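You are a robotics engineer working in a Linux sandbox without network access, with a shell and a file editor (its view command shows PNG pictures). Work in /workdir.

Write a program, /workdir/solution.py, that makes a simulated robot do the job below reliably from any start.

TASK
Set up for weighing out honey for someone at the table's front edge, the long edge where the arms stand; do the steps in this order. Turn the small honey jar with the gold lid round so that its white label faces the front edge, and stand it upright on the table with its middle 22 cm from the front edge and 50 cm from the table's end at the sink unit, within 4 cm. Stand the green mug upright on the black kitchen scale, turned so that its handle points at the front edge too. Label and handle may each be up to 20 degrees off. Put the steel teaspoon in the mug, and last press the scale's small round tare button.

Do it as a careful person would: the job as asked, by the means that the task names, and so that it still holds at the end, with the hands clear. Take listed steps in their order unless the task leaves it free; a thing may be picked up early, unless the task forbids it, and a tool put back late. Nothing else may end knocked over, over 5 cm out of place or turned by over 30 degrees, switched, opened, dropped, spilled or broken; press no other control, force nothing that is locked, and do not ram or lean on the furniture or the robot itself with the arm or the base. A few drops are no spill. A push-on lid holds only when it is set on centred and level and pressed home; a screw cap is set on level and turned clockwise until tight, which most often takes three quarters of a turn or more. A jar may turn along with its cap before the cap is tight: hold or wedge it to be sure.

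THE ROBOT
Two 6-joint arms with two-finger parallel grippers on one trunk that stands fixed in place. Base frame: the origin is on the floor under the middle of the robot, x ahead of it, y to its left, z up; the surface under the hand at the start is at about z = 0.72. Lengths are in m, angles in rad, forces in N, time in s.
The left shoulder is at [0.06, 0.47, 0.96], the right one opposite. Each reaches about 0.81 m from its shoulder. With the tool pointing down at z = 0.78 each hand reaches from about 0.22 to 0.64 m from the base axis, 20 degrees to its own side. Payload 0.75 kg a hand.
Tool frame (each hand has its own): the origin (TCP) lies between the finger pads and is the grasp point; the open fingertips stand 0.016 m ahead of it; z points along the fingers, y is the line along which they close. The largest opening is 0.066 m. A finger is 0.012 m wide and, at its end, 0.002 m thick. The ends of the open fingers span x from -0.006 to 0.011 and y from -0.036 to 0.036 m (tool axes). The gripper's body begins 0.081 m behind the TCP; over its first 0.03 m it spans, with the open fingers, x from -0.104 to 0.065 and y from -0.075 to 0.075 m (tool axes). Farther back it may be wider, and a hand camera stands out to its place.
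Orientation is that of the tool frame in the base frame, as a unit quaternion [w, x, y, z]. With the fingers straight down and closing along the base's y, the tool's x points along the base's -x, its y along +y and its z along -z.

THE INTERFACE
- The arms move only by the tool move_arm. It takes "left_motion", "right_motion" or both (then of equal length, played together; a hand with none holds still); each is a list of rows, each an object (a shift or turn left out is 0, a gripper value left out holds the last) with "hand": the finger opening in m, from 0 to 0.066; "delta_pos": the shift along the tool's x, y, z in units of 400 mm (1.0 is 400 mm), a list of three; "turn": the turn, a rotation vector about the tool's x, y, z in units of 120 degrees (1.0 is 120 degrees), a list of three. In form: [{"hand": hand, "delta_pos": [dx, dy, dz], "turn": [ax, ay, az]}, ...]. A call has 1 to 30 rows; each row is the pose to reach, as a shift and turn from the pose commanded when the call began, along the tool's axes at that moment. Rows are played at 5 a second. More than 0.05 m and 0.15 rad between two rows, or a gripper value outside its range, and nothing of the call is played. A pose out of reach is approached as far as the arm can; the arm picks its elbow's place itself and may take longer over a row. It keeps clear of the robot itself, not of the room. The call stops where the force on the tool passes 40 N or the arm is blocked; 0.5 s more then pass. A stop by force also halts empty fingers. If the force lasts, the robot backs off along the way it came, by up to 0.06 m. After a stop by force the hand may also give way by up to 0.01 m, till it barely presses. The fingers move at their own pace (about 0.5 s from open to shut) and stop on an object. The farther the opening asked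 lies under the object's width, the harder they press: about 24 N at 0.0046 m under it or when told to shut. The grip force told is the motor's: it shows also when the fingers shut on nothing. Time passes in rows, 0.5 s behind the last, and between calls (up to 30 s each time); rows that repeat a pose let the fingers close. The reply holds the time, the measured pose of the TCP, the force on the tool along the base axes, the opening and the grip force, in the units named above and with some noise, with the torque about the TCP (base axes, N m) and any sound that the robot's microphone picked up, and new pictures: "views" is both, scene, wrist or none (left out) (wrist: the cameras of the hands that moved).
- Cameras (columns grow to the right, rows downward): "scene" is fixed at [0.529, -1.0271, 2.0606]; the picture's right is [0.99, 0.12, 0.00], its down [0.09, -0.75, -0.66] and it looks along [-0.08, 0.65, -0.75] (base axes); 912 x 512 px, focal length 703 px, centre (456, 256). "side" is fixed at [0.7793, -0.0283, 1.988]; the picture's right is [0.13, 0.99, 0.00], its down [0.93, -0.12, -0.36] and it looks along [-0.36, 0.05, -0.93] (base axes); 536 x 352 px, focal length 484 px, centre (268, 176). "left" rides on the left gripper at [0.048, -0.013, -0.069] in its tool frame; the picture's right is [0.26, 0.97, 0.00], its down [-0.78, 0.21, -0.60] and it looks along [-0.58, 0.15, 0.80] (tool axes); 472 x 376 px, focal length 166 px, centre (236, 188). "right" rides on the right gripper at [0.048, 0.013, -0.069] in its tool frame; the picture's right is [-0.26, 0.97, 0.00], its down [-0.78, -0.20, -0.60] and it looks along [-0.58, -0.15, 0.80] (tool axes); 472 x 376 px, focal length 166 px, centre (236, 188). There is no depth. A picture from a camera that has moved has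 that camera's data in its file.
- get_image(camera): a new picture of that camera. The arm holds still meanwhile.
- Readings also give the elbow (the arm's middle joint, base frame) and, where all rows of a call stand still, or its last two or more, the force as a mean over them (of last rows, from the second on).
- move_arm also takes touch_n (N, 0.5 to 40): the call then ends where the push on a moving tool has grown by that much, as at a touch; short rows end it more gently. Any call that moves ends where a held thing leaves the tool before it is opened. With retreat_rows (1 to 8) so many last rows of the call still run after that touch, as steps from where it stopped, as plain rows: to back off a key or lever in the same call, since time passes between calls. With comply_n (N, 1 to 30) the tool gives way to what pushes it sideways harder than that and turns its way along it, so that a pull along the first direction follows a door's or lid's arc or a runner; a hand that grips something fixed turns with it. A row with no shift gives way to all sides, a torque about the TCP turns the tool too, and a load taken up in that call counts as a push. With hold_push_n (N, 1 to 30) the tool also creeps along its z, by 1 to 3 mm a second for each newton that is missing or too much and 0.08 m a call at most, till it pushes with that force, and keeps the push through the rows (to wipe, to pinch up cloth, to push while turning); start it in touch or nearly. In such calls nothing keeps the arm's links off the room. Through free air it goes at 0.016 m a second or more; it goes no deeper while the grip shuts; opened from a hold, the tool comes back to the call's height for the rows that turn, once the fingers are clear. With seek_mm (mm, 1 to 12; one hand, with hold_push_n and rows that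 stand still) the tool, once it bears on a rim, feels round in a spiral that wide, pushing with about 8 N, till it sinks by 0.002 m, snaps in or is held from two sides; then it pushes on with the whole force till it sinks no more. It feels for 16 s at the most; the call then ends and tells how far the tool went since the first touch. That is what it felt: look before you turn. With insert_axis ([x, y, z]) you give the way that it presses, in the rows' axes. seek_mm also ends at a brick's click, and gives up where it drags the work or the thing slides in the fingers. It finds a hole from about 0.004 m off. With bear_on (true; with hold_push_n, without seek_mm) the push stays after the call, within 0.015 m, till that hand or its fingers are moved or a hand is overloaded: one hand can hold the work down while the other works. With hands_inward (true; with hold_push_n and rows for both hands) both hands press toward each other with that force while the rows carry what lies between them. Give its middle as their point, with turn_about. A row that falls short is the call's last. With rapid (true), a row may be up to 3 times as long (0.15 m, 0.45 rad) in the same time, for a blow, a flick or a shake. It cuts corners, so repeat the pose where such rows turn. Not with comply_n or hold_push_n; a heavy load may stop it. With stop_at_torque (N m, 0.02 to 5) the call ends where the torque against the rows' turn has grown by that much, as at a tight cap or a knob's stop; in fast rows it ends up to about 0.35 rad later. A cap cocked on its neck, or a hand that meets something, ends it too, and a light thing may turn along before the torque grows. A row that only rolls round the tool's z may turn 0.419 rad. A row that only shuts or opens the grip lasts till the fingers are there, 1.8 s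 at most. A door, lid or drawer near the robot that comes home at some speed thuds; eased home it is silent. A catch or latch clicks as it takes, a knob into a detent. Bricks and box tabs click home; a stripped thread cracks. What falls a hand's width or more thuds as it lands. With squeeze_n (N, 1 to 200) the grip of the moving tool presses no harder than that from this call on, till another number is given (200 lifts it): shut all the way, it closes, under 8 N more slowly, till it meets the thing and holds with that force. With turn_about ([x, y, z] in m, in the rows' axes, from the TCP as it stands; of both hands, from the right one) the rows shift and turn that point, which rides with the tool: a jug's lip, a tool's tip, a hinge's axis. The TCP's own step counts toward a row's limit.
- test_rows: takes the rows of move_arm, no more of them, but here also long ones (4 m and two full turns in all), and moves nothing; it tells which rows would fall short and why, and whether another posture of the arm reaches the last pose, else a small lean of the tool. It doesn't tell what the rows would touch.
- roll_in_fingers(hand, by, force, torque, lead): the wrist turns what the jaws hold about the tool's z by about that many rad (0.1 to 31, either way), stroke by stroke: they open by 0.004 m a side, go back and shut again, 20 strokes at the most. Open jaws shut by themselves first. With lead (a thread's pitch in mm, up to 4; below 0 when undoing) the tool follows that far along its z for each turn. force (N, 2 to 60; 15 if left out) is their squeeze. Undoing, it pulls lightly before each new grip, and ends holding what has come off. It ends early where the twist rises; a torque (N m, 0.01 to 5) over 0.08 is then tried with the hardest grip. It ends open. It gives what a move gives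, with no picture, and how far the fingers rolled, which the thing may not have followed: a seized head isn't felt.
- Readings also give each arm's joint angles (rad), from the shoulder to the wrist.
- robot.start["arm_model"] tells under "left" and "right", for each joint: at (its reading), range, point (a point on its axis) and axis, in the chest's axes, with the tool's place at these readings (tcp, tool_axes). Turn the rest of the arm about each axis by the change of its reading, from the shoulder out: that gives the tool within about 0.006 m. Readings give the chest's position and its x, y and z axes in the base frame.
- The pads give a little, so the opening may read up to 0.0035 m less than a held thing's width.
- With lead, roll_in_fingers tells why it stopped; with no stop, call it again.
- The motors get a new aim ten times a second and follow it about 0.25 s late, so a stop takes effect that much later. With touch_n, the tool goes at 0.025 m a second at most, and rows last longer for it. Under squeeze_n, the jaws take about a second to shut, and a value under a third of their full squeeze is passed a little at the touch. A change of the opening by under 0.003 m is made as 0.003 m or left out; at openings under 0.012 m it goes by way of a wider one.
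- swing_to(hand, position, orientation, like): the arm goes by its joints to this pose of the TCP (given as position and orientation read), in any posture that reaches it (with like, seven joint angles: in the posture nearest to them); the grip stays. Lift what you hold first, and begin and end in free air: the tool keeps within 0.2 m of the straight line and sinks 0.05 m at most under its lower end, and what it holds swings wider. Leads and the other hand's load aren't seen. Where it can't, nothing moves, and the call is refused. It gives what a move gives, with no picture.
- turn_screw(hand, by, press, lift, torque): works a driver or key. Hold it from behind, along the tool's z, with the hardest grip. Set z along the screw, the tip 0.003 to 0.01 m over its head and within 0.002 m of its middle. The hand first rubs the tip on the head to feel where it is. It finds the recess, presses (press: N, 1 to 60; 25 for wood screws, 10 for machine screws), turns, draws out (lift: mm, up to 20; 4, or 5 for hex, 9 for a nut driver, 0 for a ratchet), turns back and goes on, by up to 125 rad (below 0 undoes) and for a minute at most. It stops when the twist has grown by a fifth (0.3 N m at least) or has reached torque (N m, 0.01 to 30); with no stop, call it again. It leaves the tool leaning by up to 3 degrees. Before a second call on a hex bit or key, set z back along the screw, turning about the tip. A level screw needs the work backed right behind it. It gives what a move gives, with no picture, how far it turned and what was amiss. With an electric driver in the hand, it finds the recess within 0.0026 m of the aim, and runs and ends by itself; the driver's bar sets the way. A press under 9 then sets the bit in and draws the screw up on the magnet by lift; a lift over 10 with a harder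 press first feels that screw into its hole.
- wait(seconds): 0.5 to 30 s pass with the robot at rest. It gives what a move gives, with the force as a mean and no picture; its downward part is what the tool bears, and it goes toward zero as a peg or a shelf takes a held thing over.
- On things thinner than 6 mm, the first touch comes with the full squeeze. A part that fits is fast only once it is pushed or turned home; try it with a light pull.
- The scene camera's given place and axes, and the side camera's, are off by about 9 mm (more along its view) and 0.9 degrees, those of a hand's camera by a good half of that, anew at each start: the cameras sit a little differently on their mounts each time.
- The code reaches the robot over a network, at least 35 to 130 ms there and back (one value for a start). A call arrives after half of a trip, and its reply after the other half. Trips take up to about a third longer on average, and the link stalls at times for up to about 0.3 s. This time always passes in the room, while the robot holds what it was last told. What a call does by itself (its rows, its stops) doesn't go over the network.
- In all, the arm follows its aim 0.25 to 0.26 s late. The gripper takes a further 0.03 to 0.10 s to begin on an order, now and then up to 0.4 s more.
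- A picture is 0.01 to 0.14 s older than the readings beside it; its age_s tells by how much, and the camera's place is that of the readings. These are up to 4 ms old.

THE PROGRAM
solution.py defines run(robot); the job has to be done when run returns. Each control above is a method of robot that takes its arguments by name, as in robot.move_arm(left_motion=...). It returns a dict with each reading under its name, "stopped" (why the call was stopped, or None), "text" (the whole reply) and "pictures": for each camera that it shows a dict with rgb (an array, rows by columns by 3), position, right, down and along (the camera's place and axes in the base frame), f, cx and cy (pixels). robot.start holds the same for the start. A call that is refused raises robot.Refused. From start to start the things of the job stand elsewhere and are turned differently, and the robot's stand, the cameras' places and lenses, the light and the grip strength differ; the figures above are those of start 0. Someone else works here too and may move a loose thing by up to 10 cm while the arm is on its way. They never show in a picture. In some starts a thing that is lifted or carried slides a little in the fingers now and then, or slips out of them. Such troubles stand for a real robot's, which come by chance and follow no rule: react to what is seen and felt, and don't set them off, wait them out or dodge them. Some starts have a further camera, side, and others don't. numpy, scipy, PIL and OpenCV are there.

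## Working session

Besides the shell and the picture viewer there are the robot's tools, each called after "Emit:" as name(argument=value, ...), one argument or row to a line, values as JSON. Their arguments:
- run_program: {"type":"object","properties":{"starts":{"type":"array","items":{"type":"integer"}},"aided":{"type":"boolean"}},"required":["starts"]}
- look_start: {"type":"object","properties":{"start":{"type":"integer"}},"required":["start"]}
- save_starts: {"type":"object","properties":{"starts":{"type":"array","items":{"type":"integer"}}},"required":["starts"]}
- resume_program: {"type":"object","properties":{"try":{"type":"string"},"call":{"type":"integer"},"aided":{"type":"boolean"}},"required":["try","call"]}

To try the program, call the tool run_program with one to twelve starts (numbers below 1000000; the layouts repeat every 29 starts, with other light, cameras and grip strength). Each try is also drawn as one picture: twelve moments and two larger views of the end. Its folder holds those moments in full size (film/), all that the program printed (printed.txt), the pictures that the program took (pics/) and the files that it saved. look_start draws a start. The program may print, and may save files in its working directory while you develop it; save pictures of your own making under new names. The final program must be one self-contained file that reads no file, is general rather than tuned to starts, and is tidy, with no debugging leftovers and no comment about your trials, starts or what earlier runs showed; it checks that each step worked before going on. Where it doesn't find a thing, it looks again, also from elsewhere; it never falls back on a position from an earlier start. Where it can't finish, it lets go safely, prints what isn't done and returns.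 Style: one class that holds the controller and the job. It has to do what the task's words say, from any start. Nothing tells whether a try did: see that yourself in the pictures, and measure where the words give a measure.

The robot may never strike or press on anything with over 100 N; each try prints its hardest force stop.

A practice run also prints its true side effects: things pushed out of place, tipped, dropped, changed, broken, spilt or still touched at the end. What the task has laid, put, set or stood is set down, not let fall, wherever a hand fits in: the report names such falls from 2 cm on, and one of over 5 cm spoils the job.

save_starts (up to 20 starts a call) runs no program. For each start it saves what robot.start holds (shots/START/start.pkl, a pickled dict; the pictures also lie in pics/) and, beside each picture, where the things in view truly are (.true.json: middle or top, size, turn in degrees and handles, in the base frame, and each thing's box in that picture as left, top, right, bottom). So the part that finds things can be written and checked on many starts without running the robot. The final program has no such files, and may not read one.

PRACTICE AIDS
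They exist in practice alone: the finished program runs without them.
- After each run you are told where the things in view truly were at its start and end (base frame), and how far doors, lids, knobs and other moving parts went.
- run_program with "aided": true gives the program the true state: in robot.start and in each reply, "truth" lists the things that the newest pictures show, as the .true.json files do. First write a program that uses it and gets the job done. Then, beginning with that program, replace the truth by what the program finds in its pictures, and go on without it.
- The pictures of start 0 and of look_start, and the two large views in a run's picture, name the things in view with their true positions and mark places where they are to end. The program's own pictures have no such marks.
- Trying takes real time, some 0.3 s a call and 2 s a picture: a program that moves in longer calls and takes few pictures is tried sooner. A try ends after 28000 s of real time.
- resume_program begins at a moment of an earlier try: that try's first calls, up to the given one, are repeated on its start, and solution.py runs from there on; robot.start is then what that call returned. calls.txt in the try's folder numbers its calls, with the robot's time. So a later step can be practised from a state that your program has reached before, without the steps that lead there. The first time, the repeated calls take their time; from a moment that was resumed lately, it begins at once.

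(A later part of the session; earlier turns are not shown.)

```bash
cd /workdir && cat src/e_plan.py
```

```text
# ---------------------------------------------------------------- room to move, and ways to grip

def prism(middle, top, half=(0, 0), radius=0.0, wall=None):
    """An upright block with rounded corners, or with a wall only, in its thing's axes."""
    return Record(middle=np.array(middle), top=top, half=np.array(half), radius=radius, wall=wall)


SOLIDS = {"table": [prism((0, 0), 0, (3, 3))],
          "sink unit": [prism((0.5, -0.51), 0.185, (0.365, 0.5))],
          "robot": [prism((0, 0), 0.84, (0.18, 0.6))],
          "kettle": [prism((0, 0), 0.22, radius=0.09), prism((0.11, 0), 0.225, (0.025, 0.025), 0.022)],
          "kettle base": [prism((0, 0), 0.025, radius=0.088)],
          "scale": [prism((0, 0), SCALE_TOP, SCALE_HALF[:2] - 0.02, 0.02)],
          "jar": [prism((0, 0), JAR_HEIGHT, radius=JAR_RADIUS)],
          "mug": [prism((0, 0), MUG_HEIGHT, radius=0.0365, wall=0.003), prism((0.058, 0), 0.092, (0.012, 0), 0.008)],
          "spoon": [prism((0, 0), 0.014, (0.007, 0), 0.014), prism((-0.065, 0), 0.014, (0.047, 0), 0.005)],
          "spoon in mug": [prism((0, 0), 0.145, radius=0.06)]}


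def body_points(name):
    """Points on the outside of a thing that is carried."""
    if name == "spoon":
        return np.vstack([SPOON_HANDLE, circle(6) * [0.021, 0.0135, 0], SPOON_TIP])
    if name == "jar":
        return cylinder(JAR_RADIUS, JAR_HEIGHT)
    return np.vstack([cylinder(MUG_RADIUS, MUG_HEIGHT), MUG_HANDLE + 0.007 * Y, MUG_HANDLE - 0.007 * Y])


def distance_to(solids, place, points):
    """From points to a thing's solids; below 0 inside."""
    local = (points - place[:3]) @ about(2, place[3])
    distances = []
    for solid in solids:
        beyond = np.abs(local[..., :2] - solid.middle) - solid.half
        aside = length(np.maximum(beyond, 0)) + np.minimum(beyond.max(-1), 0) - solid.radius
        aside = aside if solid.wall is None else np.abs(aside) - solid.wall
        above = local[..., 2] - solid.top
        distances.append(np.hypot(np.maximum(aside, 0), np.maximum(above, 0)) + np.minimum(np.maximum(aside, above), 0))
    return np.min(distances, 0)


def room(places, arm, joints, opening, touching=(), load=None):
    """The least distance from the arm and its load to the things. The fingers may touch those named, best only just."""
    tool = true_pose(arm, joints)
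    _, elbow, wrist = forward(arm, joints)
    corners = np.array([(x, y, z) for z, *box in FINGER_SLICES for x in box[:2] for y in box[2:]])
    fingers = carry(tool, np.vstack(on_fingers(corners, opening)))
    forearm = wrist[..., None, :] + np.linspace(0.2, 1, 5)[:, None] * (elbow - wrist)[..., None, :]
    balls, radii = np.concatenate([carry(tool, BODY[:, :3]), forearm], -2), np.append(BODY[:, 3], [0.04] * 5)
    least = np.full(joints.shape[:-1], np.inf)
    for name, place in places.items():
        if load and name == load.name:
            continue
        least = np.minimum(least, (distance_to(SOLIDS[name], place, balls) - radii).min(-1))
        gap = distance_to(SOLIDS[name], place, fingers).min(-1)
        least = np.minimum(least, np.maximum(0.03 + 5 * gap, 0.01) if name in touching else gap)
        if load and (name, load.name) != ("table", "jar"):
            held = carry(tool @ np.linalg.inv(load.grip), body_points(load.name))
            least = np.minimum(least, distance_to(SOLIDS[name], place, held).min(-1))
    return least


def ahead(distance):
    """A step along the fingers."""
    return pose(origin=distance * UP)


def grips(name):
    """Tool poses in a thing's axes (across the lid, astride the mug's wall, on the spoon's handle) and their costs."""
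    yaws = np.arange(-180, 180, 15) * DEG
    if name == "jar":
        yaw, tilt = spread(yaws, np.array([-12, 0, 12, 24, 35, 45, 55]) * DEG).T
        return tool_pose(0.091 * UP, yaw, tilt) @ ahead(0.006), 0.5 * np.abs(tilt - 12 * DEG)
    if name == "mug":
        wall, side, tilt = spread(yaws[np.abs(yaws) > 50 * DEG], [-np.pi / 2, np.pi / 2], np.array([-12, 0, 12, 24]) * DEG).T
        return tool_pose(0.0365 * heading(wall) + 0.083 * UP, wall + side, tilt) @ ahead(0.013), 0.8 * np.abs(tilt)
    along, yaw, tilt, roll = spread([SPOON_GRIP, SPOON_NECK], [np.pi, 0], np.array([-28, -15, 0, 15, 28]) * DEG,
                                    np.array([0, -20, 20, -35, 35]) * DEG).T
    axes = about(0, roll) @ tool_pose(np.zeros(3), yaw, tilt)[:, :3, :3]
    tips = np.outer(along, X) + np.outer(0.0052 * np.abs(np.sin(tilt)) + 0.011 * np.abs(np.sin(roll)), UP)
    toward_bowl = tilt * np.cos(yaw)
    return (pose(axes, tips - axes @ TIP), 0.3 * (28 * DEG - toward_bowl) + 0.25 * (yaw == 0)
            + np.where(along == SPOON_GRIP, 3, 0.6) * np.abs(roll))


def spoon_in_mug(mug):
    """Poses of the spoon with its tip on the mug's floor, leaning in any direction, and their costs."""
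    yaw, lean = spread(np.arange(-180, 180, 15) * DEG, np.array([18, 8, -12]) * DEG).T
    axes = about(2, yaw) @ about(1, np.pi / 2 - lean)
    tips = mug[:3] + 0.045 * np.tan(lean)[:, None] * heading(yaw) + MUG_FLOOR * UP
    return pose(axes, tips - axes @ SPOON_TIP), 0.5 * np.abs(lean - 18 * DEG)


def bent(arm, joints, shoulder, elbow=0.0):
    """The joints with shoulder and elbow bent down by these angles, and the tool turned as before."""
    tool, _, wrist = forward(arm, joints)
    return inverse(arm, shifted(tool, forward(arm, joints + [0, shoulder, elbow, 0, 0, 0])[2] - wrist))


def in_stairs(arm, path):
    """The path after its first point, with shoulder and elbow taking turns where the arm is stretched.

    If they slid against each other there, their friction would read as a collision.
    """
    corners = []
    for before, after in zip(path, path[1:]):
        step = (after - before)[1:3]
        if step.min() < -0.001 and step.max() > 0.001 and after[2] < 0.87 + 0.5 * arm.load:
            parts = int(-(step * [0.57, 0.3]).min() / 0.012) + 1
            rise = np.minimum(step / parts, 0) - 0.003
            for low, high in zip(np.linspace(before, after, parts + 1), np.linspace(before, after, parts + 1)[1:]):
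                corners += [bent(arm, low, *rise)] * 2 + [high] * 2
        else:
            corners.append(after)
    return np.array(corners)


def joint_path(corners, pace=0.085):
    """Straight from corner to corner in the joints."""
    legs = [a + eased(int(length((b - a) * [2.5, 2.5, 1.5, 1, 1, 1]) / pace) + 2)[:, None] * (b - a)
            for a, b in zip(corners, corners[1:]) if length(b - a) > 1e-3]
    return np.vstack(legs + [corners[-1]])


def straight(start, end, step=0.012):
    """Tool poses on the straight way between two."""
    turn = rotation_vector(np.linalg.inv(start) @ end)
    share = eased(int(max(length(end[:3, 3] - start[:3, 3]) / step, length(turn) / 0.06)) + 1)[:, None]
    return pose(start[:3, :3] @ Rotation.from_rotvec(share * turn).as_matrix(),
                start[:3, 3] + share * (end[:3, 3] - start[:3, 3]))


def upright_way(start, end, bulge):
    """Poses of a thing that is carried from one place to another in a curve, and turned on the way."""
    share = eased(int(max((length((end - start)[:3]) + abs(bulge)) / 0.016, abs(end[3] - start[3]) / 0.085)) + 2)[:, None]
    aside = bulge * np.append(heading(bearing(end - start) + np.pi / 2), 0)
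    return standing(start + share * (end - start) + np.sin(np.pi * share) * aside)


def playable(arm, path, least=0.0):
    return slack(arm, path).min() > least and np.abs(np.diff(path, axis=0)).max(initial=0) < 0.3
```

```bash
cd /workdir && sed -n 288,352p src/f_control.py; cat devrun.py; cat tr.sh sm.sh; cat ed.py
```

```text
                break
        missing = [name for name in ("table", *LOOSE) if name not in self.places]
        if missing or not calibrated:
            raise RuntimeError(f"the {missing[0]} is not to be seen" if missing else "the cameras don't agree")
        self.places["sink unit"] = self.places["table"]
        self.unsure.clear()

    def suspect(self, name, place):
        """A thing seems to be at another place: have it found anew, unless that very sighting has been checked before."""
        if not any(other == name and length((seen - place)[:2]) < 0.015 for other, seen in self.sightings):
            self.sightings.append((name, place))
            self.unsure.add(name)
            raise RuntimeError(f"the {name} is not where it was")

    def glance(self, busy=None):
        """Look with the cameras that are at rest whether anything was moved."""
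        views = [self.snap(name) for name in self.errors if not busy or name != busy.arm.side]
        for name in LOOSE:
            if name in self.places and name not in self.unsure and (not busy or name != busy.name):
                here, best = (self.search(name, views, self.places[name], span) for span in (0.005, 0.13))
                if best.score > max(0.6 * CONVINCING[name], here.score + 0.15) and length((best.place - here.place)[:2]) > 0.015:
                    self.suspect(name, best.place)

    # ------------------------------------------------------------ planning a move

    def goals(self, name):
        """Poses in which a thing may end, and their costs."""
        if name == "spoon":
            return spoon_in_mug(self.places["mug"])
        offsets = spread(*[np.arange(-2, 3) * (0.011 if name == "jar" else 0.008)] * 2, [0], [0])
        offsets = offsets[length(offsets) < 0.023]
        return standing(self.goal(name) + offsets), 25 * length(offsets)

    def goal(self, name):
        table = self.places["table"]
        middle = carry(standing(table), [JAR_GOAL]) if name == "jar" else carry(standing(self.places["scale"]), [PAN])
        return np.append(middle[0], table[3] + np.pi)

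    def free_around(self, name, frames):
        """How near a thing at these poses would be to the others, and to where the jar is to stand."""
        points = carry(frames, body_points(name)) + 0.001 * UP
        return np.min([distance_to(SOLIDS[other], place, points).min(-1) for other, place in
                       [*self.places.items(), ("jar", self.goal("jar"))] if other not in (name, "table")], 0)

    def merits(self, arm, name, frames, lift=0.04):
        """For each pose of a thing and each grip: up to 1 with room and reach to spare, and -inf if it can't be done."""
        tools = frames[:, None] @ grips(name)[0]
        joints = joints_for(arm, np.stack([tools, tools @ ahead(-HANDLING[name].back), shifted(tools, lift * UP)]))
        reach = np.where(np.abs(joints - joints[0]).max((0, -1)) < 1, slack(arm, joints).min(0), 0)
        space = np.zeros_like(reach)
        others = {other: place for other, place in self.places.items() if other != name}
        space[reach > 0.03] = room(others, arm, joints[:2, reach > 0.03], HANDLING[name].opening, ("table", "scale")).min(0)
        merit = (np.minimum(reach / 0.3, 1) + np.minimum(space / 0.03, 1)) / 2 - 1.2 * np.maximum(1.1 - joints[0, ..., 2], 0)
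        return np.where((reach > 0.03) & (space > 0.008), merit, -np.inf)

    def carry_way(self, arm, name, grip, start, end, least_room=0.012):
        """The lowest free way on which a thing gets from a place to a pose upright; or None.

        What is too heavy for the shoulder so far out is slid along the table.
        """
        turn, handling = wrap(bearing(end[:3, 0]) - start[3]), HANDLING[name]
        lifts = (LIFT, 0.035, 0.0 if name == "jar" and start[2] == end[2, 3] else 0.05)
        for lift, bulge, turn in product(lifts, (0, 0.04, -0.04, 0.08, -0.08), (turn, turn - 2 * np.pi * np.sign(turn))):
            height = max(start[2], end[2, 3]) + lift
            frames = upright_way(np.array([*start[:2], height, start[3]]), np.array([*end[:2, 3], height, start[3] + turn]), bulge)


import pickle, traceback
DROPS=[]; SEED=0
def run(robot):
    np.set_printoptions(precision=1,suppress=True,linewidth=170)
    job=HoneySetup(robot); log=[]; lag=[]; out=[]; stack=[]
    drops=list(DROPS); rng=np.random.default_rng(int(abs(robot.start['left_position'][0])*1e5)+SEED)
    def say(*a): out.append('%6.1f %s'%(job.reading['time'],'  '*len(stack))+' '.join(str(x) for x in a))
    class Spy:
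        start=robot.start; Refused=robot.Refused; n=0
        def move_arm(s,**k):
            s.n+=1
            r=robot.move_arm(**k)
            if r['stopped']: say('STOP',r['stopped'])
            for line in r['text'].split('\n'):
                if 'sound' in line or 'heard' in line: say('SOUND',line)
            return r
        def swing_to(s,**k): s.n+=1; return robot.swing_to(**k)
        def wait(s,**k): s.n+=1; return robot.wait(**k)
        def get_image(s,camera):
            s.n+=1; r=robot.get_image(camera=camera); rd={k:v for k,v in job.reading.items() if k!='pictures'}
            if 'truth' in r: rd['truth']=r['truth']
            rd['stack']=list(stack); rd['places']={k:v.copy() for k,v in job.places.items()}
            log.append((camera,rd,r['pictures'][camera])); say('pic',len(log)-1,camera); return r
    job.robot=Spy()
    def show(x):
        if isinstance(x,Record):
            if hasattr(x,'side'): return x.side
            if hasattr(x,'grip'):
                g=x.grip; return '<%s %s tilt %.0f yaw %.0f end %s merit %.2f>'%(x.name,x.arm.side,np.degrees(np.arcsin(g[2,0]*-1)),np.degrees(bearing(-g[:3,0])),np.append(x.end[:3,3]*1e3,bearing(x.end[:3,0])/DEG),x.merit)
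            if hasattr(x,'score'): return '%s score %.2f seen %.2f doubt %.0f'%(x.place*[1e3,1e3,1e3,1/DEG],x.score,x.seen,getattr(x,'doubt',0)/DEG)
            return ''
        if isinstance(x,(str,bool,float,np.bool_)) or x is None: return str(x)
        return ''
    def wrapm(name):
        f=getattr(job,name)
        def g(*a,**k):
            head=name+' '+' '.join(show(x) for x in a); deep=name not in ('search','spot','line','lower','set_opening','plan','calibrate','travel')
            if deep: say(head,'call',job.robot.n); stack.append(head)
            n0=job.robot.n
            try: r=f(*a,**k)
            except Exception as e:
                say('TROUBLE in',name,e)
                if not isinstance(e,RuntimeError): out.append(traceback.format_exc())
                raise
            finally:
                if deep: stack.pop()
            if name=='search' and not stack[-1:]==[x for x in stack if x.startswith('take')][-1:] or name=='search' and not stack: pass
            elif name=='line': say(head,'miss',job.miss(a[0],a[1])*1e3,'calls',job.robot.n-n0,'w %.1f'%(job.width(a[0])*1e3))
            elif name=='lower': say(head,r,'tips',carry(job.tool(a[0]),[TIP])[0]*1e3,'F',job.reading[a[0].side+'_force'],'calls',job.robot.n-n0)
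            elif name=='set_opening': say(head,'w %.1f'%(job.width(a[0])*1e3),'f',job.reading[a[0].side+'_finger_force'])
            elif name=='travel': say(head,'calls',job.robot.n-n0,'w %.1f'%(job.width(a[0])*1e3))
            elif not deep or r is not None and name not in ('survey','find'): say(head,'->',show(r))
            return r
        setattr(job,name,g)
    for n in 'spot search line lower set_opening plan calibrate travel find take set_down insert let_go advance tare survey glance give_back make note look_again'.split():
        if hasattr(job,n): wrapm(n)
    send0=job.send
    def send(arm,commands):
        if drops and stack and stack[-1].startswith(drops[0][0]) and arm.opening==0 and len(commands)>8:
            _,lo,hi=drops[0]; pts=true_pose(arm,np.array(commands))[:,:3,3]
            if hi>1: k=int(len(commands)*rng.uniform(lo-1,hi-1))
            else:
                near=np.nonzero(length((pts-job.places['mug'][:3])[:,:2])<rng.uniform(lo,hi))[0]; k=near[0] if len(near) else 0
            if k>0:
                drops.pop(0); send0(arm,commands[:k]); arm.opening=.066 if 'jar' in stack[-1] else .03 if 'mug' in stack[-1] else .02
                say('DEV DROP at',pts[k]*1e3)
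                if 'jar' in stack[-1]: send0(arm,[arm.command]*3); job.line(arm,shifted(job.tool(arm),.03*UP))
                else:
                    send0(arm,commands[k:k+2]+[commands[min(k+1,len(commands)-1)]]*2)
                    if 'mug' in stack[-1]: job.line(arm,shifted(job.tool(arm),.03*UP))
                arm.opening=0.; send0(arm,[arm.command]*4); arm.adrift=True; raise RuntimeError('dev drop')
        return send0(arm,commands)
    job.send=send
    f=job.follow
    def follow(arm,path,*a):
        j0=job.joints(arm); f(arm,path,*a); lag.append((arm.side,j0,path,arm.command.copy(),job.joints(arm),list(stack)))
    job.follow=follow
    try: job.do()
    except Exception: out.append(traceback.format_exc()); print(traceback.format_exc()[-300:])
    finally:
        pickle.dump(dict(start=robot.start,log=log,lag=lag),open('log.pkl','wb'))
        pickle.dump(dict(errors=job.errors,fingers={s:a.fingers for s,a in job.arms.items()},wood=job.wood),open('cal.pkl','wb'))
        open('trace.txt','w').write('\n'.join(out)+'\n')
#!/bin/bash
cut -c1-${W:-150} /workdir/runs/$1/trace.txt | grep -v -E ' pic | travel |spot (table|kettle)' | sed -E 's/<([a-z]+ [a-z]+)[^>]*> call/\1 call/; s/ the force on the tool passed.*/ F40/; s/  +/ /g'
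#!/bin/bash
for r in "$@"; do for d in /workdir/runs/$r*; do echo "== $(basename $d)"; grep -E "plan |DEV|STOP|TROUBLE in (make|find|tare|glance|plan|let_go|give_back|travel)|Error|survey" $d/trace.txt | sed -E 's/ the force on the tool passed.*/ F40/; s/  +/ /g; s/; the commanded pose.*//; s/^ //' | cut -c1-${W:-130}; done; done
def sub(f,a,b):
    f='/workdir/src/'+f+'.py'; s=open(f).read(); assert s.count(a)==1,(f,s.count(a),a); open(f,'w').write(s.replace(a,b))
def between(f,a,b,new):
    f='/workdir/src/'+f+'.py'; s=open(f).read(); assert s.count(a)==1,(f,s.count(a),a); i=s.index(a); j=s.index(b,i+len(a)) if b else len(s); open(f,'w').write(s[:i]+new+s[j:])
```

```bash
cd /workdir && cat src/d_find.py
```

```text
# ---------------------------------------------------------------- finding things
# A shape is a table of probes. Each says: in this colour measure, this point of the thing stands out
# against these two others, for a camera on the side of this normal. `gap` sets how far apart they lie.
# Each function gives the probes that hold however the thing is turned, and then all of them.

def probes(points, first, second, normals, measure):
    return np.stack(np.broadcast_arrays(points, first, second, normals, measure), -2).reshape(-1, 5, 3)


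def edge(points, across, normals, measure):
    return probes(points - across, points + across, points + 1.5 * across, normals, measure)


def ridge(points, across, normals, measure):
    return probes(points, points + across, points - across, normals, measure)


def circle(count):
    return heading(np.linspace(0, 2 * np.pi, count, endpoint=False))


def cylinder(radius, height):
    return np.vstack([radius * circle(16) + z * UP for z in (0, height)])


def outline(points, out, low, high, gap, measure):
    """The silhouette of an upright prism: its far upper and its near lower edge."""
    return np.vstack([edge(points + high * UP, gap * out, -out, measure),
                      edge(points + low * UP, gap * (out - UP), out, measure)])


def table_shape(gap):
    """From the corner of the front edge and the end at the sink unit."""
    along = np.linspace(0.02, 0.6, 12)[:, None]
    return (probes(0.02 * (X + Y), 0.02 * (Y - X), 0.02 * (X - Y), UP, -2 * BLUE),
            np.vstack([edge(1.4 * along * Y, -gap * X, UP, -3 * BLUE), edge(along * X, -gap * Y, UP, -3 * BLUE)]))


def panel_shape(gap):
    """The scale's display and button, from the scale's middle."""
    sides = np.array([[x, y, 0] for x in (-1, 1) for y in (-0.8, 0, 0.8)] + [[x, y, 0] for x in (-0.5, 0.5) for y in (-1, 1)])
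    button = edge(BUTTON + 0.003 * circle(4), (0.003 + gap) * circle(4), UP, 2 * LIGHT)
    return button, np.vstack([button, edge(DISPLAY + sides * DISPLAY_HALF, gap * np.trunc(sides), UP, 2 * LIGHT)])


def scale_shape(gap):
    sides = np.array([point for share in (-0.7, 0, 0.7) for sign in (-1, 1) for point in ([sign, share, 0], [share, sign, 0])])
    return (probes(0.065 * circle(12), 0.145 * circle(12), 0.15 * circle(12), UP, BLUE - LIGHT),
            np.vstack([outline(sides * SCALE_HALF, np.trunc(sides), 0.006, SCALE_TOP, gap, BLUE - LIGHT), panel_shape(gap)[1]]))


def kettle_shape(gap):
    out = circle(16)
    body = np.vstack([edge(0.062 * out + 0.2 * UP, (0.01 + gap) * out, UP, BLUE - LIGHT),
                      edge(0.08 * out + 0.003 * UP, gap * (out - UP), out, BLUE - LIGHT)])
    return body, np.vstack([body, ridge(KETTLE_HANDLE, (0.025 + gap) * Y, UP, BLUE - LIGHT),
                            ridge(KETTLE_SWITCH, (0.008 + gap) * out[:8:2], UP, -3 * GREEN)])


def kettle_base_shape(gap):
    return outline(0.085 * circle(16), circle(16), 0.004, 0.018, gap, BLUE - LIGHT), None


def jar_shape(gap):
    out = circle(32)
    return np.vstack([outline(0.029 * out, out, 0.086, 0.0965, gap, GREEN - 2 * BLUE),
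                      probes(0.033 * out + 0.071 * UP, 0.097 * UP, 0.04 * out, out, -3 * GREEN)[::2]]), None


def mug_shape(gap):
    out = circle(24)
    rim, far = 0.036 * out + MUG_HEIGHT * UP, (0.002 + 1.3 * gap) * out
    return np.vstack([probes(rim, rim + far, rim + 1.5 * far, UP, LIGHT + 2 * BLUE - GREEN),
                      ridge(rim, far, UP, 2 * LIGHT),
                      probes(MUG_RADIUS * out + 0.06 * UP, rim, -rim * [1, 1, -1], out, 3 * GREEN)]), None


def spoon_shape(gap):
    """From the middle of the bowl, with the handle toward -x."""
    out = circle(10)
    bowl = 0.01 * UP
    return (ridge(bowl, 0.027 * circle(8)[:4], UP, 2 * BLUE),
            np.vstack([ridge(SPOON_HANDLE, (0.005 + gap) * Y, UP, 3 * BLUE), edge(SPOON_HANDLE[0] - 0.005 * X, -2 * gap * X, UP, 3 * BLUE),
                       edge(bowl + out * [0.021, 0.0135, 0], 1.5 * gap * out, UP, 3 * BLUE)[out[:, 0] > -0.9]]))


# The shape of each thing, and the step of the search for it.
SHAPES = {"table": (table_shape, 0.012), "scale": (scale_shape, 0.012), "panel": (panel_shape, 0.004),
          "kettle": (kettle_shape, 0.012), "kettle base": (kettle_base_shape, 0.012),
          "jar": (jar_shape, 0.007), "mug": (mug_shape, 0.004), "spoon": (spoon_shape, 0.005)}


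def likeness(views, shape, frames):
    """How well the views show the shape at each pose (at most 1), and how much of it they could see."""
    points = np.float32(np.insert(shape[:, :3].reshape(-1, 3), 3, 1, axis=1))
    normals, measures = np.float32(shape[:, 3]), np.float32(shape[:, 4])
    total, seen = np.zeros((2, len(frames)))
    for view in views:
        lens_matrix = np.array([[view.f, 0, view.centre[0]], [0, view.f, view.centre[1]], [0, 0, 1]])
        eye = np.float32(np.einsum("ni,nij->nj", view.pose[:3, 3] - frames[:, :3, 3], frames[:, :3, :3]))
        matrices = np.float32(lens_matrix @ np.linalg.inv(view.pose)[:3] @ frames)
        for part in np.array_split(np.arange(len(frames)), len(frames) // 1000 + 1):
            u, v, depth = np.moveaxis(matrices[part], 1, 0) @ points.T
            depth = np.maximum(depth, 1e-4)
            values = cv2.remap(view.layers, u / depth, v / depth, cv2.INTER_LINEAR).reshape(len(part), -1, 3, 4)
            level = sum(values[..., k] * measures[:, k, None] for k in range(3))
            distance = length(eye[part])[:, None]
            facing = (eye[part] @ normals.T - (normals * points[::3, :3]).sum(1)) / distance
            weight = (values[..., 0, 3] * values[..., 1, 3] * values[..., 2, 3] * np.clip(4 * facing, 0, 1)
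                      * np.minimum(view.f / distance / 600, 1) ** 2)
            total[part] += (weight * np.tanh(level[..., 0] - np.maximum(level[..., 1], level[..., 2]))).mean(1)
            seen[part] += weight.mean(1)
    return total / (seen + 0.05 * max(len(views), 1) ** 0.5), seen


def standing(places):
    """Upright poses from rows of x, y, z and yaw."""
    return pose(about(2, places[..., 3]), places[..., :3])


def spread(*ranges):
    """All combinations of the values, as rows."""
    return np.stack(np.meshgrid(*ranges, indexing="ij"), -1).reshape(-1, len(ranges))


def resting(name, places, scale):
    """A thing's poses at these places: on the table or the scale, and the spoon also aslant over the scale's edge."""
    feet, slopes = (SPOON_UNDERSIDE, np.linspace(-0.4, 0.4, 41)) if name == "spoon" else (np.zeros((1, 3)), np.zeros(1))
    floors = np.full((len(places), len(feet)), TABLE)
    if name in HANDLING and scale is not None:
        floors += SCALE_TOP * (distance_to(SOLIDS["scale"], scale, carry(standing(places), feet) * (1 - UP)) < 0)
    heights = np.transpose([(floors - feet @ [slope, 0, 1]).max(1) for slope in slopes])
    lowest = (heights + SPOON_BALANCE * slopes).argmin(1)
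    return pose(about(2, places[:, 3]) @ about(1, -np.arctan(slopes[lowest])),
                np.column_stack([places[:, :2], heights[np.arange(len(places)), lowest]]))


def showing_steel(view, scale):
    """On wood the blue measure shows steel. This view has lightness in its stead on the black scale, but for its display."""
    corners = spread([-1, 1], [-1, 1], [0, 1])
    body = covered(view, carry(standing(scale), corners * (SCALE_HALF + [0.004, 0.004, SCALE_TOP])))
    display = covered(view, carry(standing(scale), DISPLAY + corners * (DISPLAY_HALF + 0.003 * (X + Y))))
    lighter = cv2.morphologyEx(view.layers[..., 0], cv2.MORPH_TOPHAT, np.ones((31, 31), np.uint8))
    return with_layer(view, 1, np.where(body, 0.7 * lighter * (1 - display) - 0.1, view.layers[..., 1]))


def locate(views, name, near, span, scale):
    """Search the views for a thing within span of a place."""
    make_shape, gap = SHAPES[name]
    core, whole = make_shape(gap)
    size = length(whole[:, 0, :2]).max() if whole is not None else np.inf
    places = spread(*(middle + np.arange(-half, half + gap, gap) for middle, half in zip(near, span)), [TABLE], [0])
    places = places[np.argsort(-likeness(views, core, resting(name, places, scale))[0])[:150]]
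    if whole is not None:
        turns = spread([0], [0], [0], np.arange(-np.pi, np.pi, 1.3 * gap / size))
        places = (places[:, None] + turns).reshape(-1, 4)
        scores, seen = np.reshape(likeness(views, whole, resting(name, places, scale)), (2, -1, len(turns)))
        places = places[np.argsort(-scores * seen / (seen.max(1, keepdims=True) + 1e-6), axis=None)]
    place, five = places[0], np.linspace(-1, 1, 5)
    for gap in np.geomspace(gap, 0.0012, 4).tolist() + [0.0012]:
        core, whole = make_shape(gap)
        places = place + spread(five, five, [0], five / size if whole is not None else [0]) * gap * 0.7
        place = places[likeness(views, core if whole is None else whole, resting(name, places, scale))[0].argmax()]
    core, whole = make_shape(0.004)
    frames = resting(name, place[None], scale)
    scores, seen = likeness(views, core if whole is None else whole, frames)
    place[2] = frames[0, 2, 3]
    doubt = 0.0
    if name in ("jar", "mug"):
        place[3], doubt = (label_direction if name == "jar" else handle_direction)(views, place)
    return Record(place=place, score=scores[0], seen=seen[0], doubt=doubt)


def best_direction(out, fit, margin):
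    """The middle of the directions that fit about best, and how far they stray from it."""
    good = bearing(out[fit > fit.max() - margin])
    middle = bearing(heading(good).sum(0))
    return middle, np.abs(wrap(good - middle)).max()


def shows_spoon_in(views, mug, scale):
    """Whether a spoon lies light on the mug's dark floor and stands out over its rim."""
    yaw, forth, aside = spread(bearing(circle(120)), [-0.02, -0.008, 0.004], [-0.012, 0, 0.012]).T
    tips = forth[:, None] * heading(yaw) + aside[:, None] * heading(yaw + np.pi / 2) + MUG_FLOOR * UP
    along = 0.0335 * heading(yaw) + MUG_HEIGHT * UP - tips
    frames = pose(about(2, bearing(along)) @ about(1, -np.arcsin(along[:, 2] / length(along))), mug[:3] + tips)
    neck = ridge(np.linspace(0.02 * X, 0.05 * X, 6), np.linspace(0.016 * Y, 0.007 * Y, 6), X + UP / 2, 3 * LIGHT)
    handle = ridge(np.linspace(0.104 * X, 0.128 * X, 6), 0.009 * Y, X + UP / 2, 3 * (BLUE - GREEN))
    views, mouth = list(views), mug[:3] + 0.034 * circle(16) + MUG_HEIGHT * UP
    inside = likeness([with_layer(view, 3, view.layers[..., 3] * covered(view, mouth)) for view in views], neck, frames)[0]
    outside = likeness([showing_steel(view, scale) for view in views], handle, frames)[0]
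    return (2 * inside + outside).max() / 3 > CONVINCING["spoon in mug"]


def shows_zero(view, scale):
    """Whether the scale's display has figures in its middle only, as with "0 g"; None if it is hidden."""
    cells = spread(np.linspace(-0.6, 0.6, 9), np.linspace(-0.8, 0.8, 33), [0]).reshape(9, 33, 3)
    layers = remap(view.layers, project(view, carry(standing(scale), DISPLAY + DISPLAY_HALF * cells)))
    ink = np.percentile(layers[..., 0], 85) - layers[..., 0].min(0)
    return None if layers[..., 3].min() < 0.9 else max(ink[:4].max(), ink[-4:].max()) < 0.5 * ink.max()


def label_direction(views, place):
    """Where the middle of the jar's label faces, and the doubt about it."""
    out = circle(120)
    wall = place[:3] + JAR_RADIUS * out + np.linspace(0.02, 0.055, 8)[:, None, None] * UP
    white, seen = np.zeros((2, len(out)))
    for view in views:
        eye = view.pose[:3, 3] - wall
        values = remap(view.layers, project(view, wall))
        weight = (values[..., 3] * np.clip(3 * (eye * out).sum(-1) / length(eye) - 0.7, 0, 1)
                  * np.minimum(view.f / length(eye) / 600, 1) ** 2)
        white += (weight * np.tanh(4 * (values[..., :3] @ (BLUE + GREEN + 0.3 * LIGHT) + 0.1))).mean(0)
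        seen += weight.mean(0)
    return best_direction(out, np.where(out @ out.T > np.cos(LABEL_HALF), 1, -1) @ (white / (seen + 0.1)), 2)


def handle_direction(views, place):
    """Where the mug's handle points, judged beside the mug's body only, and the doubt about it."""
    body, out = place[:3] + cylinder(MUG_RADIUS, MUG_HEIGHT), circle(180)
    handles = carry(pose(about(2, bearing(out)), place[:3]), MUG_HANDLE)
    green, seen = np.zeros((2, len(out)))
    for view in views:
        values = remap(without(view, body).layers, project(view, handles))
        weight = values[..., 3] * min(view.f / length(view.pose[:3, 3] - place[:3]) / 600, 1) ** 2
        green += (weight * np.tanh(8 * (values[..., :3] @ GREEN - 0.25))).mean(1)
        seen += weight.mean(1)
    return best_direction(out, green / (seen + 0.05), 0.35)
```

```bash
cd /workdir && ./sm.sh 023_start16 | head -70; cat runs/023_start16/printed.txt | cut -c1-200 | head -40; ls runs/023_start16
```

```text
== 023_start16
0.0 survey call 0
114.5 plan jar False -> <jar left tilt 12 yaw -90 end [ 428.4 130.7 720. -180. ] merit 2.00>
194.1 plan mug False -> <mug right tilt 0 yaw 180 end [ 419.9 -49.9 738. -180. ] merit 2.00>
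264.7 plan spoon False -> <spoon left tilt -28 yaw 180 end [425.7 -50.7 768.5 165. ] merit 1.76>
320.9 DEV DROP at [452. 12.4 974. ]
323.9 TROUBLE in travel dev drop
327.6 TROUBLE in make dev drop
414.3 plan spoon False -> <spoon left tilt 26 yaw -170 end [ 418.3 220.7 720. -120. ] merit 0.36>
414.3 plan spoon True -> <spoon left tilt 26 yaw -170 end [418.3 340.7 720. 60. ] merit 1.01>
473.8 TROUBLE in make the spoon is not in the grip
519.4 STOP stopped in row 7 (right hand): F40
521.5 TROUBLE in travel stopped in row 7 (right hand): F40
574.7 STOP stopped in row 7 (right hand): F40
576.5 TROUBLE in travel stopped in row 7 (right hand): F40
579.5 STOP stopped in row 3 (right hand): F40
580.8 TROUBLE in travel stopped in row 3 (right hand): F40
581.6 STOP stopped in row 3 (right hand): F40
582.7 TROUBLE in travel stopped in row 3 (right hand): F40
603.0 STOP stopped in row 11 (right hand): F40
605.7 TROUBLE in travel stopped in row 11 (right hand): F40
605.7 TROUBLE in find stopped in row 11 (right hand): F40
684.4 STOP stopped in row 13 (right hand): F40
687.5 TROUBLE in travel stopped in row 13 (right hand): F40
697.8 STOP stopped in row 9 (right hand): F40
700.1 TROUBLE in travel stopped in row 9 (right hand): F40
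701.0 STOP stopped in row 5 (right hand): F40
702.5 TROUBLE in travel stopped in row 5 (right hand): F40
702.5 TROUBLE in find stopped in row 5 (right hand): F40
783.1 STOP stopped in row 3 (right hand): F40
784.2 TROUBLE in travel stopped in row 3 (right hand): F40
785.0 STOP stopped in row 4 (right hand): F40
786.4 TROUBLE in travel stopped in row 4 (right hand): F40
796.5 STOP stopped in row 18 (right hand): F40
800.6 TROUBLE in travel stopped in row 18 (right hand): F40
800.6 TROUBLE in find stopped in row 18 (right hand): F40
801.4 STOP stopped in row 7 (right hand): F40
803.5 TROUBLE in travel stopped in row 7 (right hand): F40
861.6 STOP stopped in row 5 (right hand): F40
863.4 TROUBLE in travel stopped in row 5 (right hand): F40
864.2 STOP stopped in row 3 (right hand): F40
865.4 TROUBLE in travel stopped in row 3 (right hand): F40
876.8 STOP stopped in row 9 (right hand): F40
879.1 TROUBLE in travel stopped in row 9 (right hand): F40
879.9 STOP stopped in row 18 (right hand): F40
884.6 TROUBLE in travel stopped in row 18 (right hand): F40
902.5 plan spoon False -> <spoon left tilt 26 yaw -170 end [363.3 340.7 720. 150. ] merit 0.09>
902.5 plan spoon True -> <spoon left tilt 26 yaw -170 end [363.3 340.7 720. 150. ] merit 0.93>
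991.8 TROUBLE in make the spoon is not in the grip
1077.8 plan spoon False -> None
1077.8 plan spoon True -> None
1077.8 plan mug True -> <mug right tilt 0 yaw 150 end [ 308.6 -259.4 720. 30. ] merit 1.84>
1139.3 plan spoon True -> <spoon right tilt -28 yaw 180 end [308.3 220.6 720. 90. ] merit 1.00>
1183.8 TROUBLE in make the fingers don't get to the spoon
1245.6 plan spoon True -> <spoon left tilt 14 yaw 175 end [308.3 280.6 720. -90. ] merit 0.86>
1267.2 TROUBLE in make the spoon is not in the grip
1295.7 plan spoon True -> <spoon left tilt 14 yaw 175 end [ 418.3 280.7 720. -150. ] merit 0.72>
1334.0 TROUBLE in make the spoon is not in the grip
1344.6 plan spoon True -> <spoon left tilt 0 yaw 0 end [308.3 220.6 720. -90. ] merit 0.77>
1372.1 TROUBLE in make the spoon is not in the grip
1399.7 plan spoon True -> <spoon right tilt -28 yaw 180 end [308.3 220.6 720. 90. ] merit 0.59>
1448.1 TROUBLE in make the spoon is not where it was
1501.9 plan spoon True -> <spoon left tilt -28 yaw 180 end [363.3 340.7 720. -60. ] merit 1.50>
1521.2 TROUBLE in make the spoon is not where it was
1539.9 plan spoon True -> <spoon right tilt -28 yaw 180 end [308.3 220.6 720. 90. ] merit 0.71>
1599.8 TROUBLE in make the spoon is not in the grip
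1657.3 plan spoon True -> <spoon left tilt -28 yaw 180 end [363.3 340.7 720. -60. ] merit 1.38>
1688.5 TROUBLE in make the spoon is not in the grip
Trying again: dev drop
Trying again: the spoon is not in the grip
Trying again: stopped in row 7 (right hand): the force on the tool passed its limit at 40 N (the readings are from after the stop); the commanded pose is now the measured one
Trying again: stopped in row 7 (right hand): the force on the tool passed its limit at 40 N (the readings are from after the stop); the commanded pose is now the measured one
Trying again: stopped in row 3 (right hand): the force on the tool passed its limit at 40 N (the readings are from after the stop); the commanded pose is now the measured one
Trying again: stopped in row 3 (right hand): the force on the tool passed its limit at 40 N (the readings are from after the stop); the commanded pose is now the measured one
Trying again: stopped in row 11 (right hand): the force on the tool passed its limit at 40 N (the readings are from after the stop); the commanded pose is now the measured one
Trying again: stopped in row 13 (right hand): the force on the tool passed its limit at 40 N (the readings are from after the stop); the commanded pose is now the measured one
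Trying again: stopped in row 9 (right hand): the force on the tool passed its limit at 40 N (the readings are from after the stop); the commanded pose is now the measured one
Trying again: stopped in row 5 (right hand): the force on the tool passed its limit at 40 N (the readings are from after the stop); the commanded pose is now the measured one
Trying again: stopped in row 3 (right hand): the force on the tool passed its limit at 40 N (the readings are from after the stop); the commanded pose is now the measured one
Trying again: stopped in row 4 (right hand): the force on the tool passed its limit at 40 N (the readings are from after the stop); the commanded pose is now the measured one
Trying again: stopped in row 18 (right hand): the force on the tool passed its limit at 40 N (the readings are from after the stop); the commanded pose is now the measured one
Trying again: stopped in row 7 (right hand): the force on the tool passed its limit at 40 N (the readings are from after the stop); the commanded pose is now the measured one
Trying again: stopped in row 5 (right hand): the force on the tool passed its limit at 40 N (the readings are from after the stop); the commanded pose is now the measured one
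Trying again: stopped in row 3 (right hand): the force on the tool passed its limit at 40 N (the readings are from after the stop); the commanded pose is now the measured one
Trying again: stopped in row 9 (right hand): the force on the tool passed its limit at 40 N (the readings are from after the stop); the commanded pose is now the measured one
Trying again: stopped in row 18 (right hand): the force on the tool passed its limit at 40 N (the readings are from after the stop); the commanded pose is now the measured one
Trying again: the spoon is not in the grip
Trying again: the fingers don't get to the spoon
Trying again: the spoon is not in the grip
Trying again: the spoon is not in the grip
Trying again: the spoon is not in the grip
Trying again: the spoon is not where it was
Trying again: the spoon is not where it was
Trying again: the spoon is not in the grip
Giving up: the spoon is not in the grip. Not done: stand the mug on the scale; put the spoon in the mug; press the tare button.
cal.pkl
calls.txt
film
film.png
log.pkl
pics
printed.txt
solution.py
trace.txt
```

```bash
cd /workdir && ./sm.sh 023_start23 | head -70; ./sm.sh 023_start9 | head -50
```

```text
== 023_start23
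0.0 survey call 0
115.1 plan jar False -> <jar left tilt 24 yaw -120 end [423.3 174.2 720. 179.7] merit 1.90>
197.9 plan mug False -> <mug right tilt 0 yaw -30 end [418.6 -1.1 738. 179.7] merit 1.88>
270.1 plan spoon False -> <spoon left tilt -15 yaw 180 end [429.7 -8.3 768.5 75. ] merit 1.41>
313.4 STOP stopped in row 6 (left hand): the held thing left the tool
319.2 TROUBLE in make stopped in row 6 (left hand): the held thing left the tool
332.5 plan spoon False -> <spoon left tilt -15 yaw 180 end [429.7 -8.3 768.5 75. ] merit 1.37>
359.4 STOP stopped in row 6 (left hand): the held thing left the tool
365.4 TROUBLE in make stopped in row 6 (left hand): the held thing left the tool
380.0 plan spoon False -> <spoon left tilt -15 yaw 180 end [429.7 -8.3 768.5 75. ] merit 1.36>
412.6 DEV DROP at [481.1 156. 877.6]
415.6 TROUBLE in travel dev drop
419.5 TROUBLE in make dev drop
529.1 plan spoon False -> <spoon left tilt 26 yaw -170 end [469.3 383.9 720. 30. ] merit 0.75>
539.4 TROUBLE in glance the jar is not where it was
549.1 TROUBLE in make the jar is not where it was
580.0 plan spoon False -> <spoon left tilt 26 yaw -170 end [469.3 383.9 720. 30. ] merit 0.71>
622.5 TROUBLE in make the spoon is not in the grip
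642.2 plan spoon False -> <spoon left tilt -26 yaw 10 end [414. 324.2 720. 30. ] merit 0.44>
681.2 TROUBLE in make the spoon is not in the grip
700.8 plan spoon False -> <spoon left tilt 26 yaw -170 end [469.3 383.9 720. 30. ] merit 0.21>
700.8 plan spoon True -> <spoon left tilt 26 yaw -170 end [359.3 384.5 720. 60. ] merit 1.02>
745.9 TROUBLE in make the spoon is not in the grip
762.6 plan spoon False -> <spoon left tilt -26 yaw 10 end [414. 324.2 720. 30. ] merit -0.05>
762.6 plan spoon True -> <spoon left tilt -26 yaw 10 end [359.3 384.5 720. 150. ] merit 0.75>
811.9 TROUBLE in let_go out of reach
811.9 TROUBLE in make out of reach
== 023_start9
0.0 survey call 0
123.9 plan jar False -> <jar left tilt 45 yaw 60 end [ 477.9 175. 720. -179.9] merit 1.69>
197.5 plan mug False -> <mug right tilt -12 yaw -30 end [ 468.2 -155. 720. -150. ] merit 1.28>
260.0 plan mug False -> <mug right tilt 24 yaw -150 end [ 473.4 0.4 738. -179.9] merit 1.66>
308.6 plan spoon False -> <spoon left tilt -15 yaw 180 end [479.5 -2.3 768.5 105. ] merit 1.24>
353.9 DEV DROP at [469.7 83.6 967.4]
357.1 TROUBLE in travel dev drop
360.9 TROUBLE in make dev drop
444.7 plan spoon False -> <spoon left tilt -14 yaw -175 end [357.8 204.9 720. 60. ] merit 1.05>
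516.3 plan spoon False -> <spoon left tilt -28 yaw 180 end [ 483.7 3.7 768.5 -180. ] merit 1.76>
550.4 DEV DROP at [411.9 64.9 966.1]
553.4 TROUBLE in travel dev drop
557.3 TROUBLE in make dev drop
672.7 plan spoon False -> <spoon left tilt 0 yaw 180 end [479.6 -0.1 766.1 60. ] merit -0.67>
672.7 plan spoon True -> None
672.7 plan mug True -> None
672.7 plan jar True -> <jar left tilt 12 yaw -180 end [ 467.7 325. 720. -150. ] merit 2.35>
748.1 plan spoon True -> None
748.1 plan mug True -> None
748.1 plan jar False -> <jar left tilt 12 yaw 165 end [ 477.9 175. 720. -179.9] merit 2.00>
825.8 plan spoon False -> <spoon left tilt 0 yaw 180 end [479.6 -0.1 766.1 60. ] merit -0.67>
825.8 plan spoon True -> None
825.8 plan mug True -> None
825.8 plan jar True -> <jar left tilt 12 yaw 90 end [467.7 325. 720. 150. ] merit 2.35>
902.2 plan spoon True -> None
902.2 plan mug True -> None
902.2 plan jar False -> <jar left tilt 12 yaw 135 end [ 477.9 175. 720. -179.9] merit 2.00>
962.7 plan spoon False -> <spoon left tilt 0 yaw 180 end [479.6 -0.1 766.1 60. ] merit -0.67>
962.7 plan spoon True -> None
962.7 plan mug True -> None
1021.2 TROUBLE in make the spoon is not in the grip
1119.8 plan spoon False -> <spoon left tilt 0 yaw 180 end [479.4 0.1 766.1 60. ] merit -1.25>
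1119.8 plan spoon True -> None
1119.8 plan mug True -> None
1170.4 TROUBLE in make the spoon is not in the grip
1286.8 plan spoon False -> <spoon left tilt 0 yaw 180 end [478.4 0.4 766.1 60. ] merit -1.87>
1286.8 plan spoon True -> None
1286.8 plan mug True -> None
1339.8 TROUBLE in make the spoon is not in the grip
1438.5 plan spoon False -> <spoon right tilt 0 yaw 180 end [ 480.3 1.1 766.1 -135. ] merit -2.40>
1438.5 plan spoon True -> None
1438.5 plan mug True -> None
1541.2 TROUBLE in make the spoon is not in the grip
1644.8 plan spoon False -> <spoon left tilt 0 yaw 180 end [479.1 0.3 766.1 60. ] merit -2.78>
1644.8 plan spoon True -> None
1644.8 plan mug True -> None
1698.6 TROUBLE in make the spoon is not in the grip
1796.9 plan spoon False -> <spoon right tilt 0 yaw 180 end [ 480.2 0.9 766.1 -150. ] merit -3.33>
1796.9 plan spoon True -> None
```

```bash
cd /workdir && sed -n '/^ 473/,/^ 712/p' runs/023_start16/trace.txt | cut -c1-170 | sed -E 's/ the force on the tool passed.*/ F40/; s/  +/ /g' | head -90; grep -n -m12 "stopped\|40 N" runs/023_start16/calls.txt | cut -c1-250; tail -5 runs/023_start16/calls.txt | cut -c1-250
```

```text
 473.8 line left 0.007 miss [2.6 3.1 3. ] calls 2 w 23.7
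 473.8 TROUBLE in make the spoon is not in the grip
 473.8 TROUBLE in advance the spoon is not in the grip
 473.8 look_again call 229
 473.8 find mug call 229
 485.8 travel left calls 3 w 23.7
 505.8 travel right calls 7 w 66.0
 506.6 pic 48 right
 518.6 travel right calls 3 w 66.0
 519.4 pic 49 right
 519.4 spot mug -> [420.3 -48.5 738. 179. ] score 0.70 seen 1.32 doubt 7
 519.4 STOP stopped in row 7 (right hand): F40
 521.5 TROUBLE in travel stopped in row 7 (right hand): F40
 532.0 travel right calls 3 w 66.0
 532.8 pic 50 right
 537.1 travel right calls 1 w 66.0
 537.9 pic 51 right
 545.4 travel right calls 2 w 66.0
 546.1 pic 52 right
 546.1 find spoon call 256
 574.7 STOP stopped in row 7 (right hand): F40
 576.5 TROUBLE in travel stopped in row 7 (right hand): F40
 578.6 travel right calls 2 w 66.0
 579.5 pic 53 right
 579.5 STOP stopped in row 3 (right hand): F40
 580.8 TROUBLE in travel stopped in row 3 (right hand): F40
 581.6 STOP stopped in row 3 (right hand): F40
 582.7 TROUBLE in travel stopped in row 3 (right hand): F40
 603.0 STOP stopped in row 11 (right hand): F40
 605.7 TROUBLE in travel stopped in row 11 (right hand): F40
 605.7 TROUBLE in find stopped in row 11 (right hand): F40
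 605.7 TROUBLE in look_again stopped in row 11 (right hand): F40
 605.7 look_again call 276
 605.7 find mug call 276
 614.5 travel right calls 3 w 66.0
 615.3 pic 54 right
 626.1 travel right calls 3 w 66.0
 626.9 pic 55 right
 626.9 spot mug -> [420.1 -49.1 738. 179. ] score 0.68 seen 1.35 doubt 7
 634.8 travel right calls 2 w 66.0
 635.5 pic 56 right
 645.6 travel right calls 2 w 66.0
 646.4 pic 57 right
 650.5 travel right calls 1 w 66.0
 651.3 pic 58 right
 651.3 find spoon call 297
 678.5 travel right calls 6 w 66.0
 679.3 pic 59 right
 684.4 STOP stopped in row 13 (right hand): F40
 687.5 TROUBLE in travel stopped in row 13 (right hand): F40
 697.8 STOP stopped in row 9 (right hand): F40
 700.1 TROUBLE in travel stopped in row 9 (right hand): F40
 701.0 STOP stopped in row 5 (right hand): F40
 702.5 TROUBLE in travel stopped in row 5 (right hand): F40
 702.5 TROUBLE in find stopped in row 5 (right hand): F40
 702.5 TROUBLE in look_again stopped in row 5 (right hand): F40
 702.5 look_again call 313
 702.5 find mug call 313
 711.1 travel right calls 3 w 66.0
 711.8 pic 60 right
 723.9 travel right calls 3 w 66.0
 724.6 pic 61 right
 724.6 spot mug -> [420. -49.5 738. 178. ] score 0.69 seen 1.35 doubt 6
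 734.3 travel right calls 2 w 66.0
 735.1 pic 62 right
 741.8 travel right calls 2 w 66.0
 742.5 pic 63 right
 751.8 travel right calls 2 w 66.0
 752.6 pic 64 right
 752.6 find spoon call 335
 782.3 travel right calls 6 w 66.0
 783.1 pic 65 right
 783.1 STOP stopped in row 3 (right hand): F40
 784.2 TROUBLE in travel stopped in row 3 (right hand): F40
 785.0 STOP stopped in row 4 (right hand): F40
 786.4 TROUBLE in travel stopped in row 4 (right hand): F40
 796.5 STOP stopped in row 18 (right hand): F40
 800.6 TROUBLE in travel stopped in row 18 (right hand): F40
 800.6 TROUBLE in find stopped in row 18 (right hand): F40
 800.6 TROUBLE in look_again stopped in row 18 (right hand): F40
 800.6 look_again call 350
 800.6 find mug call 350
 801.4 STOP stopped in row 7 (right hand): F40
 803.5 TROUBLE in travel stopped in row 7 (right hand): F40
 812.2 travel right calls 3 w 66.0
 812.9 pic 66 right
 820.8 travel right calls 2 w 66.0
 821.6 pic 67 right
 821.6 spot mug -> [420.3 -49. 738. 178. ] score 0.68 seen 1.35 doubt 6
 829.9 travel right calls 2 w 66.0
743 1685.5 s move_arm
744 1688.5 s move_arm
745 1692.8 s move_arm
746 1696.9 s move_arm
747 1700.9 s move_arm
```

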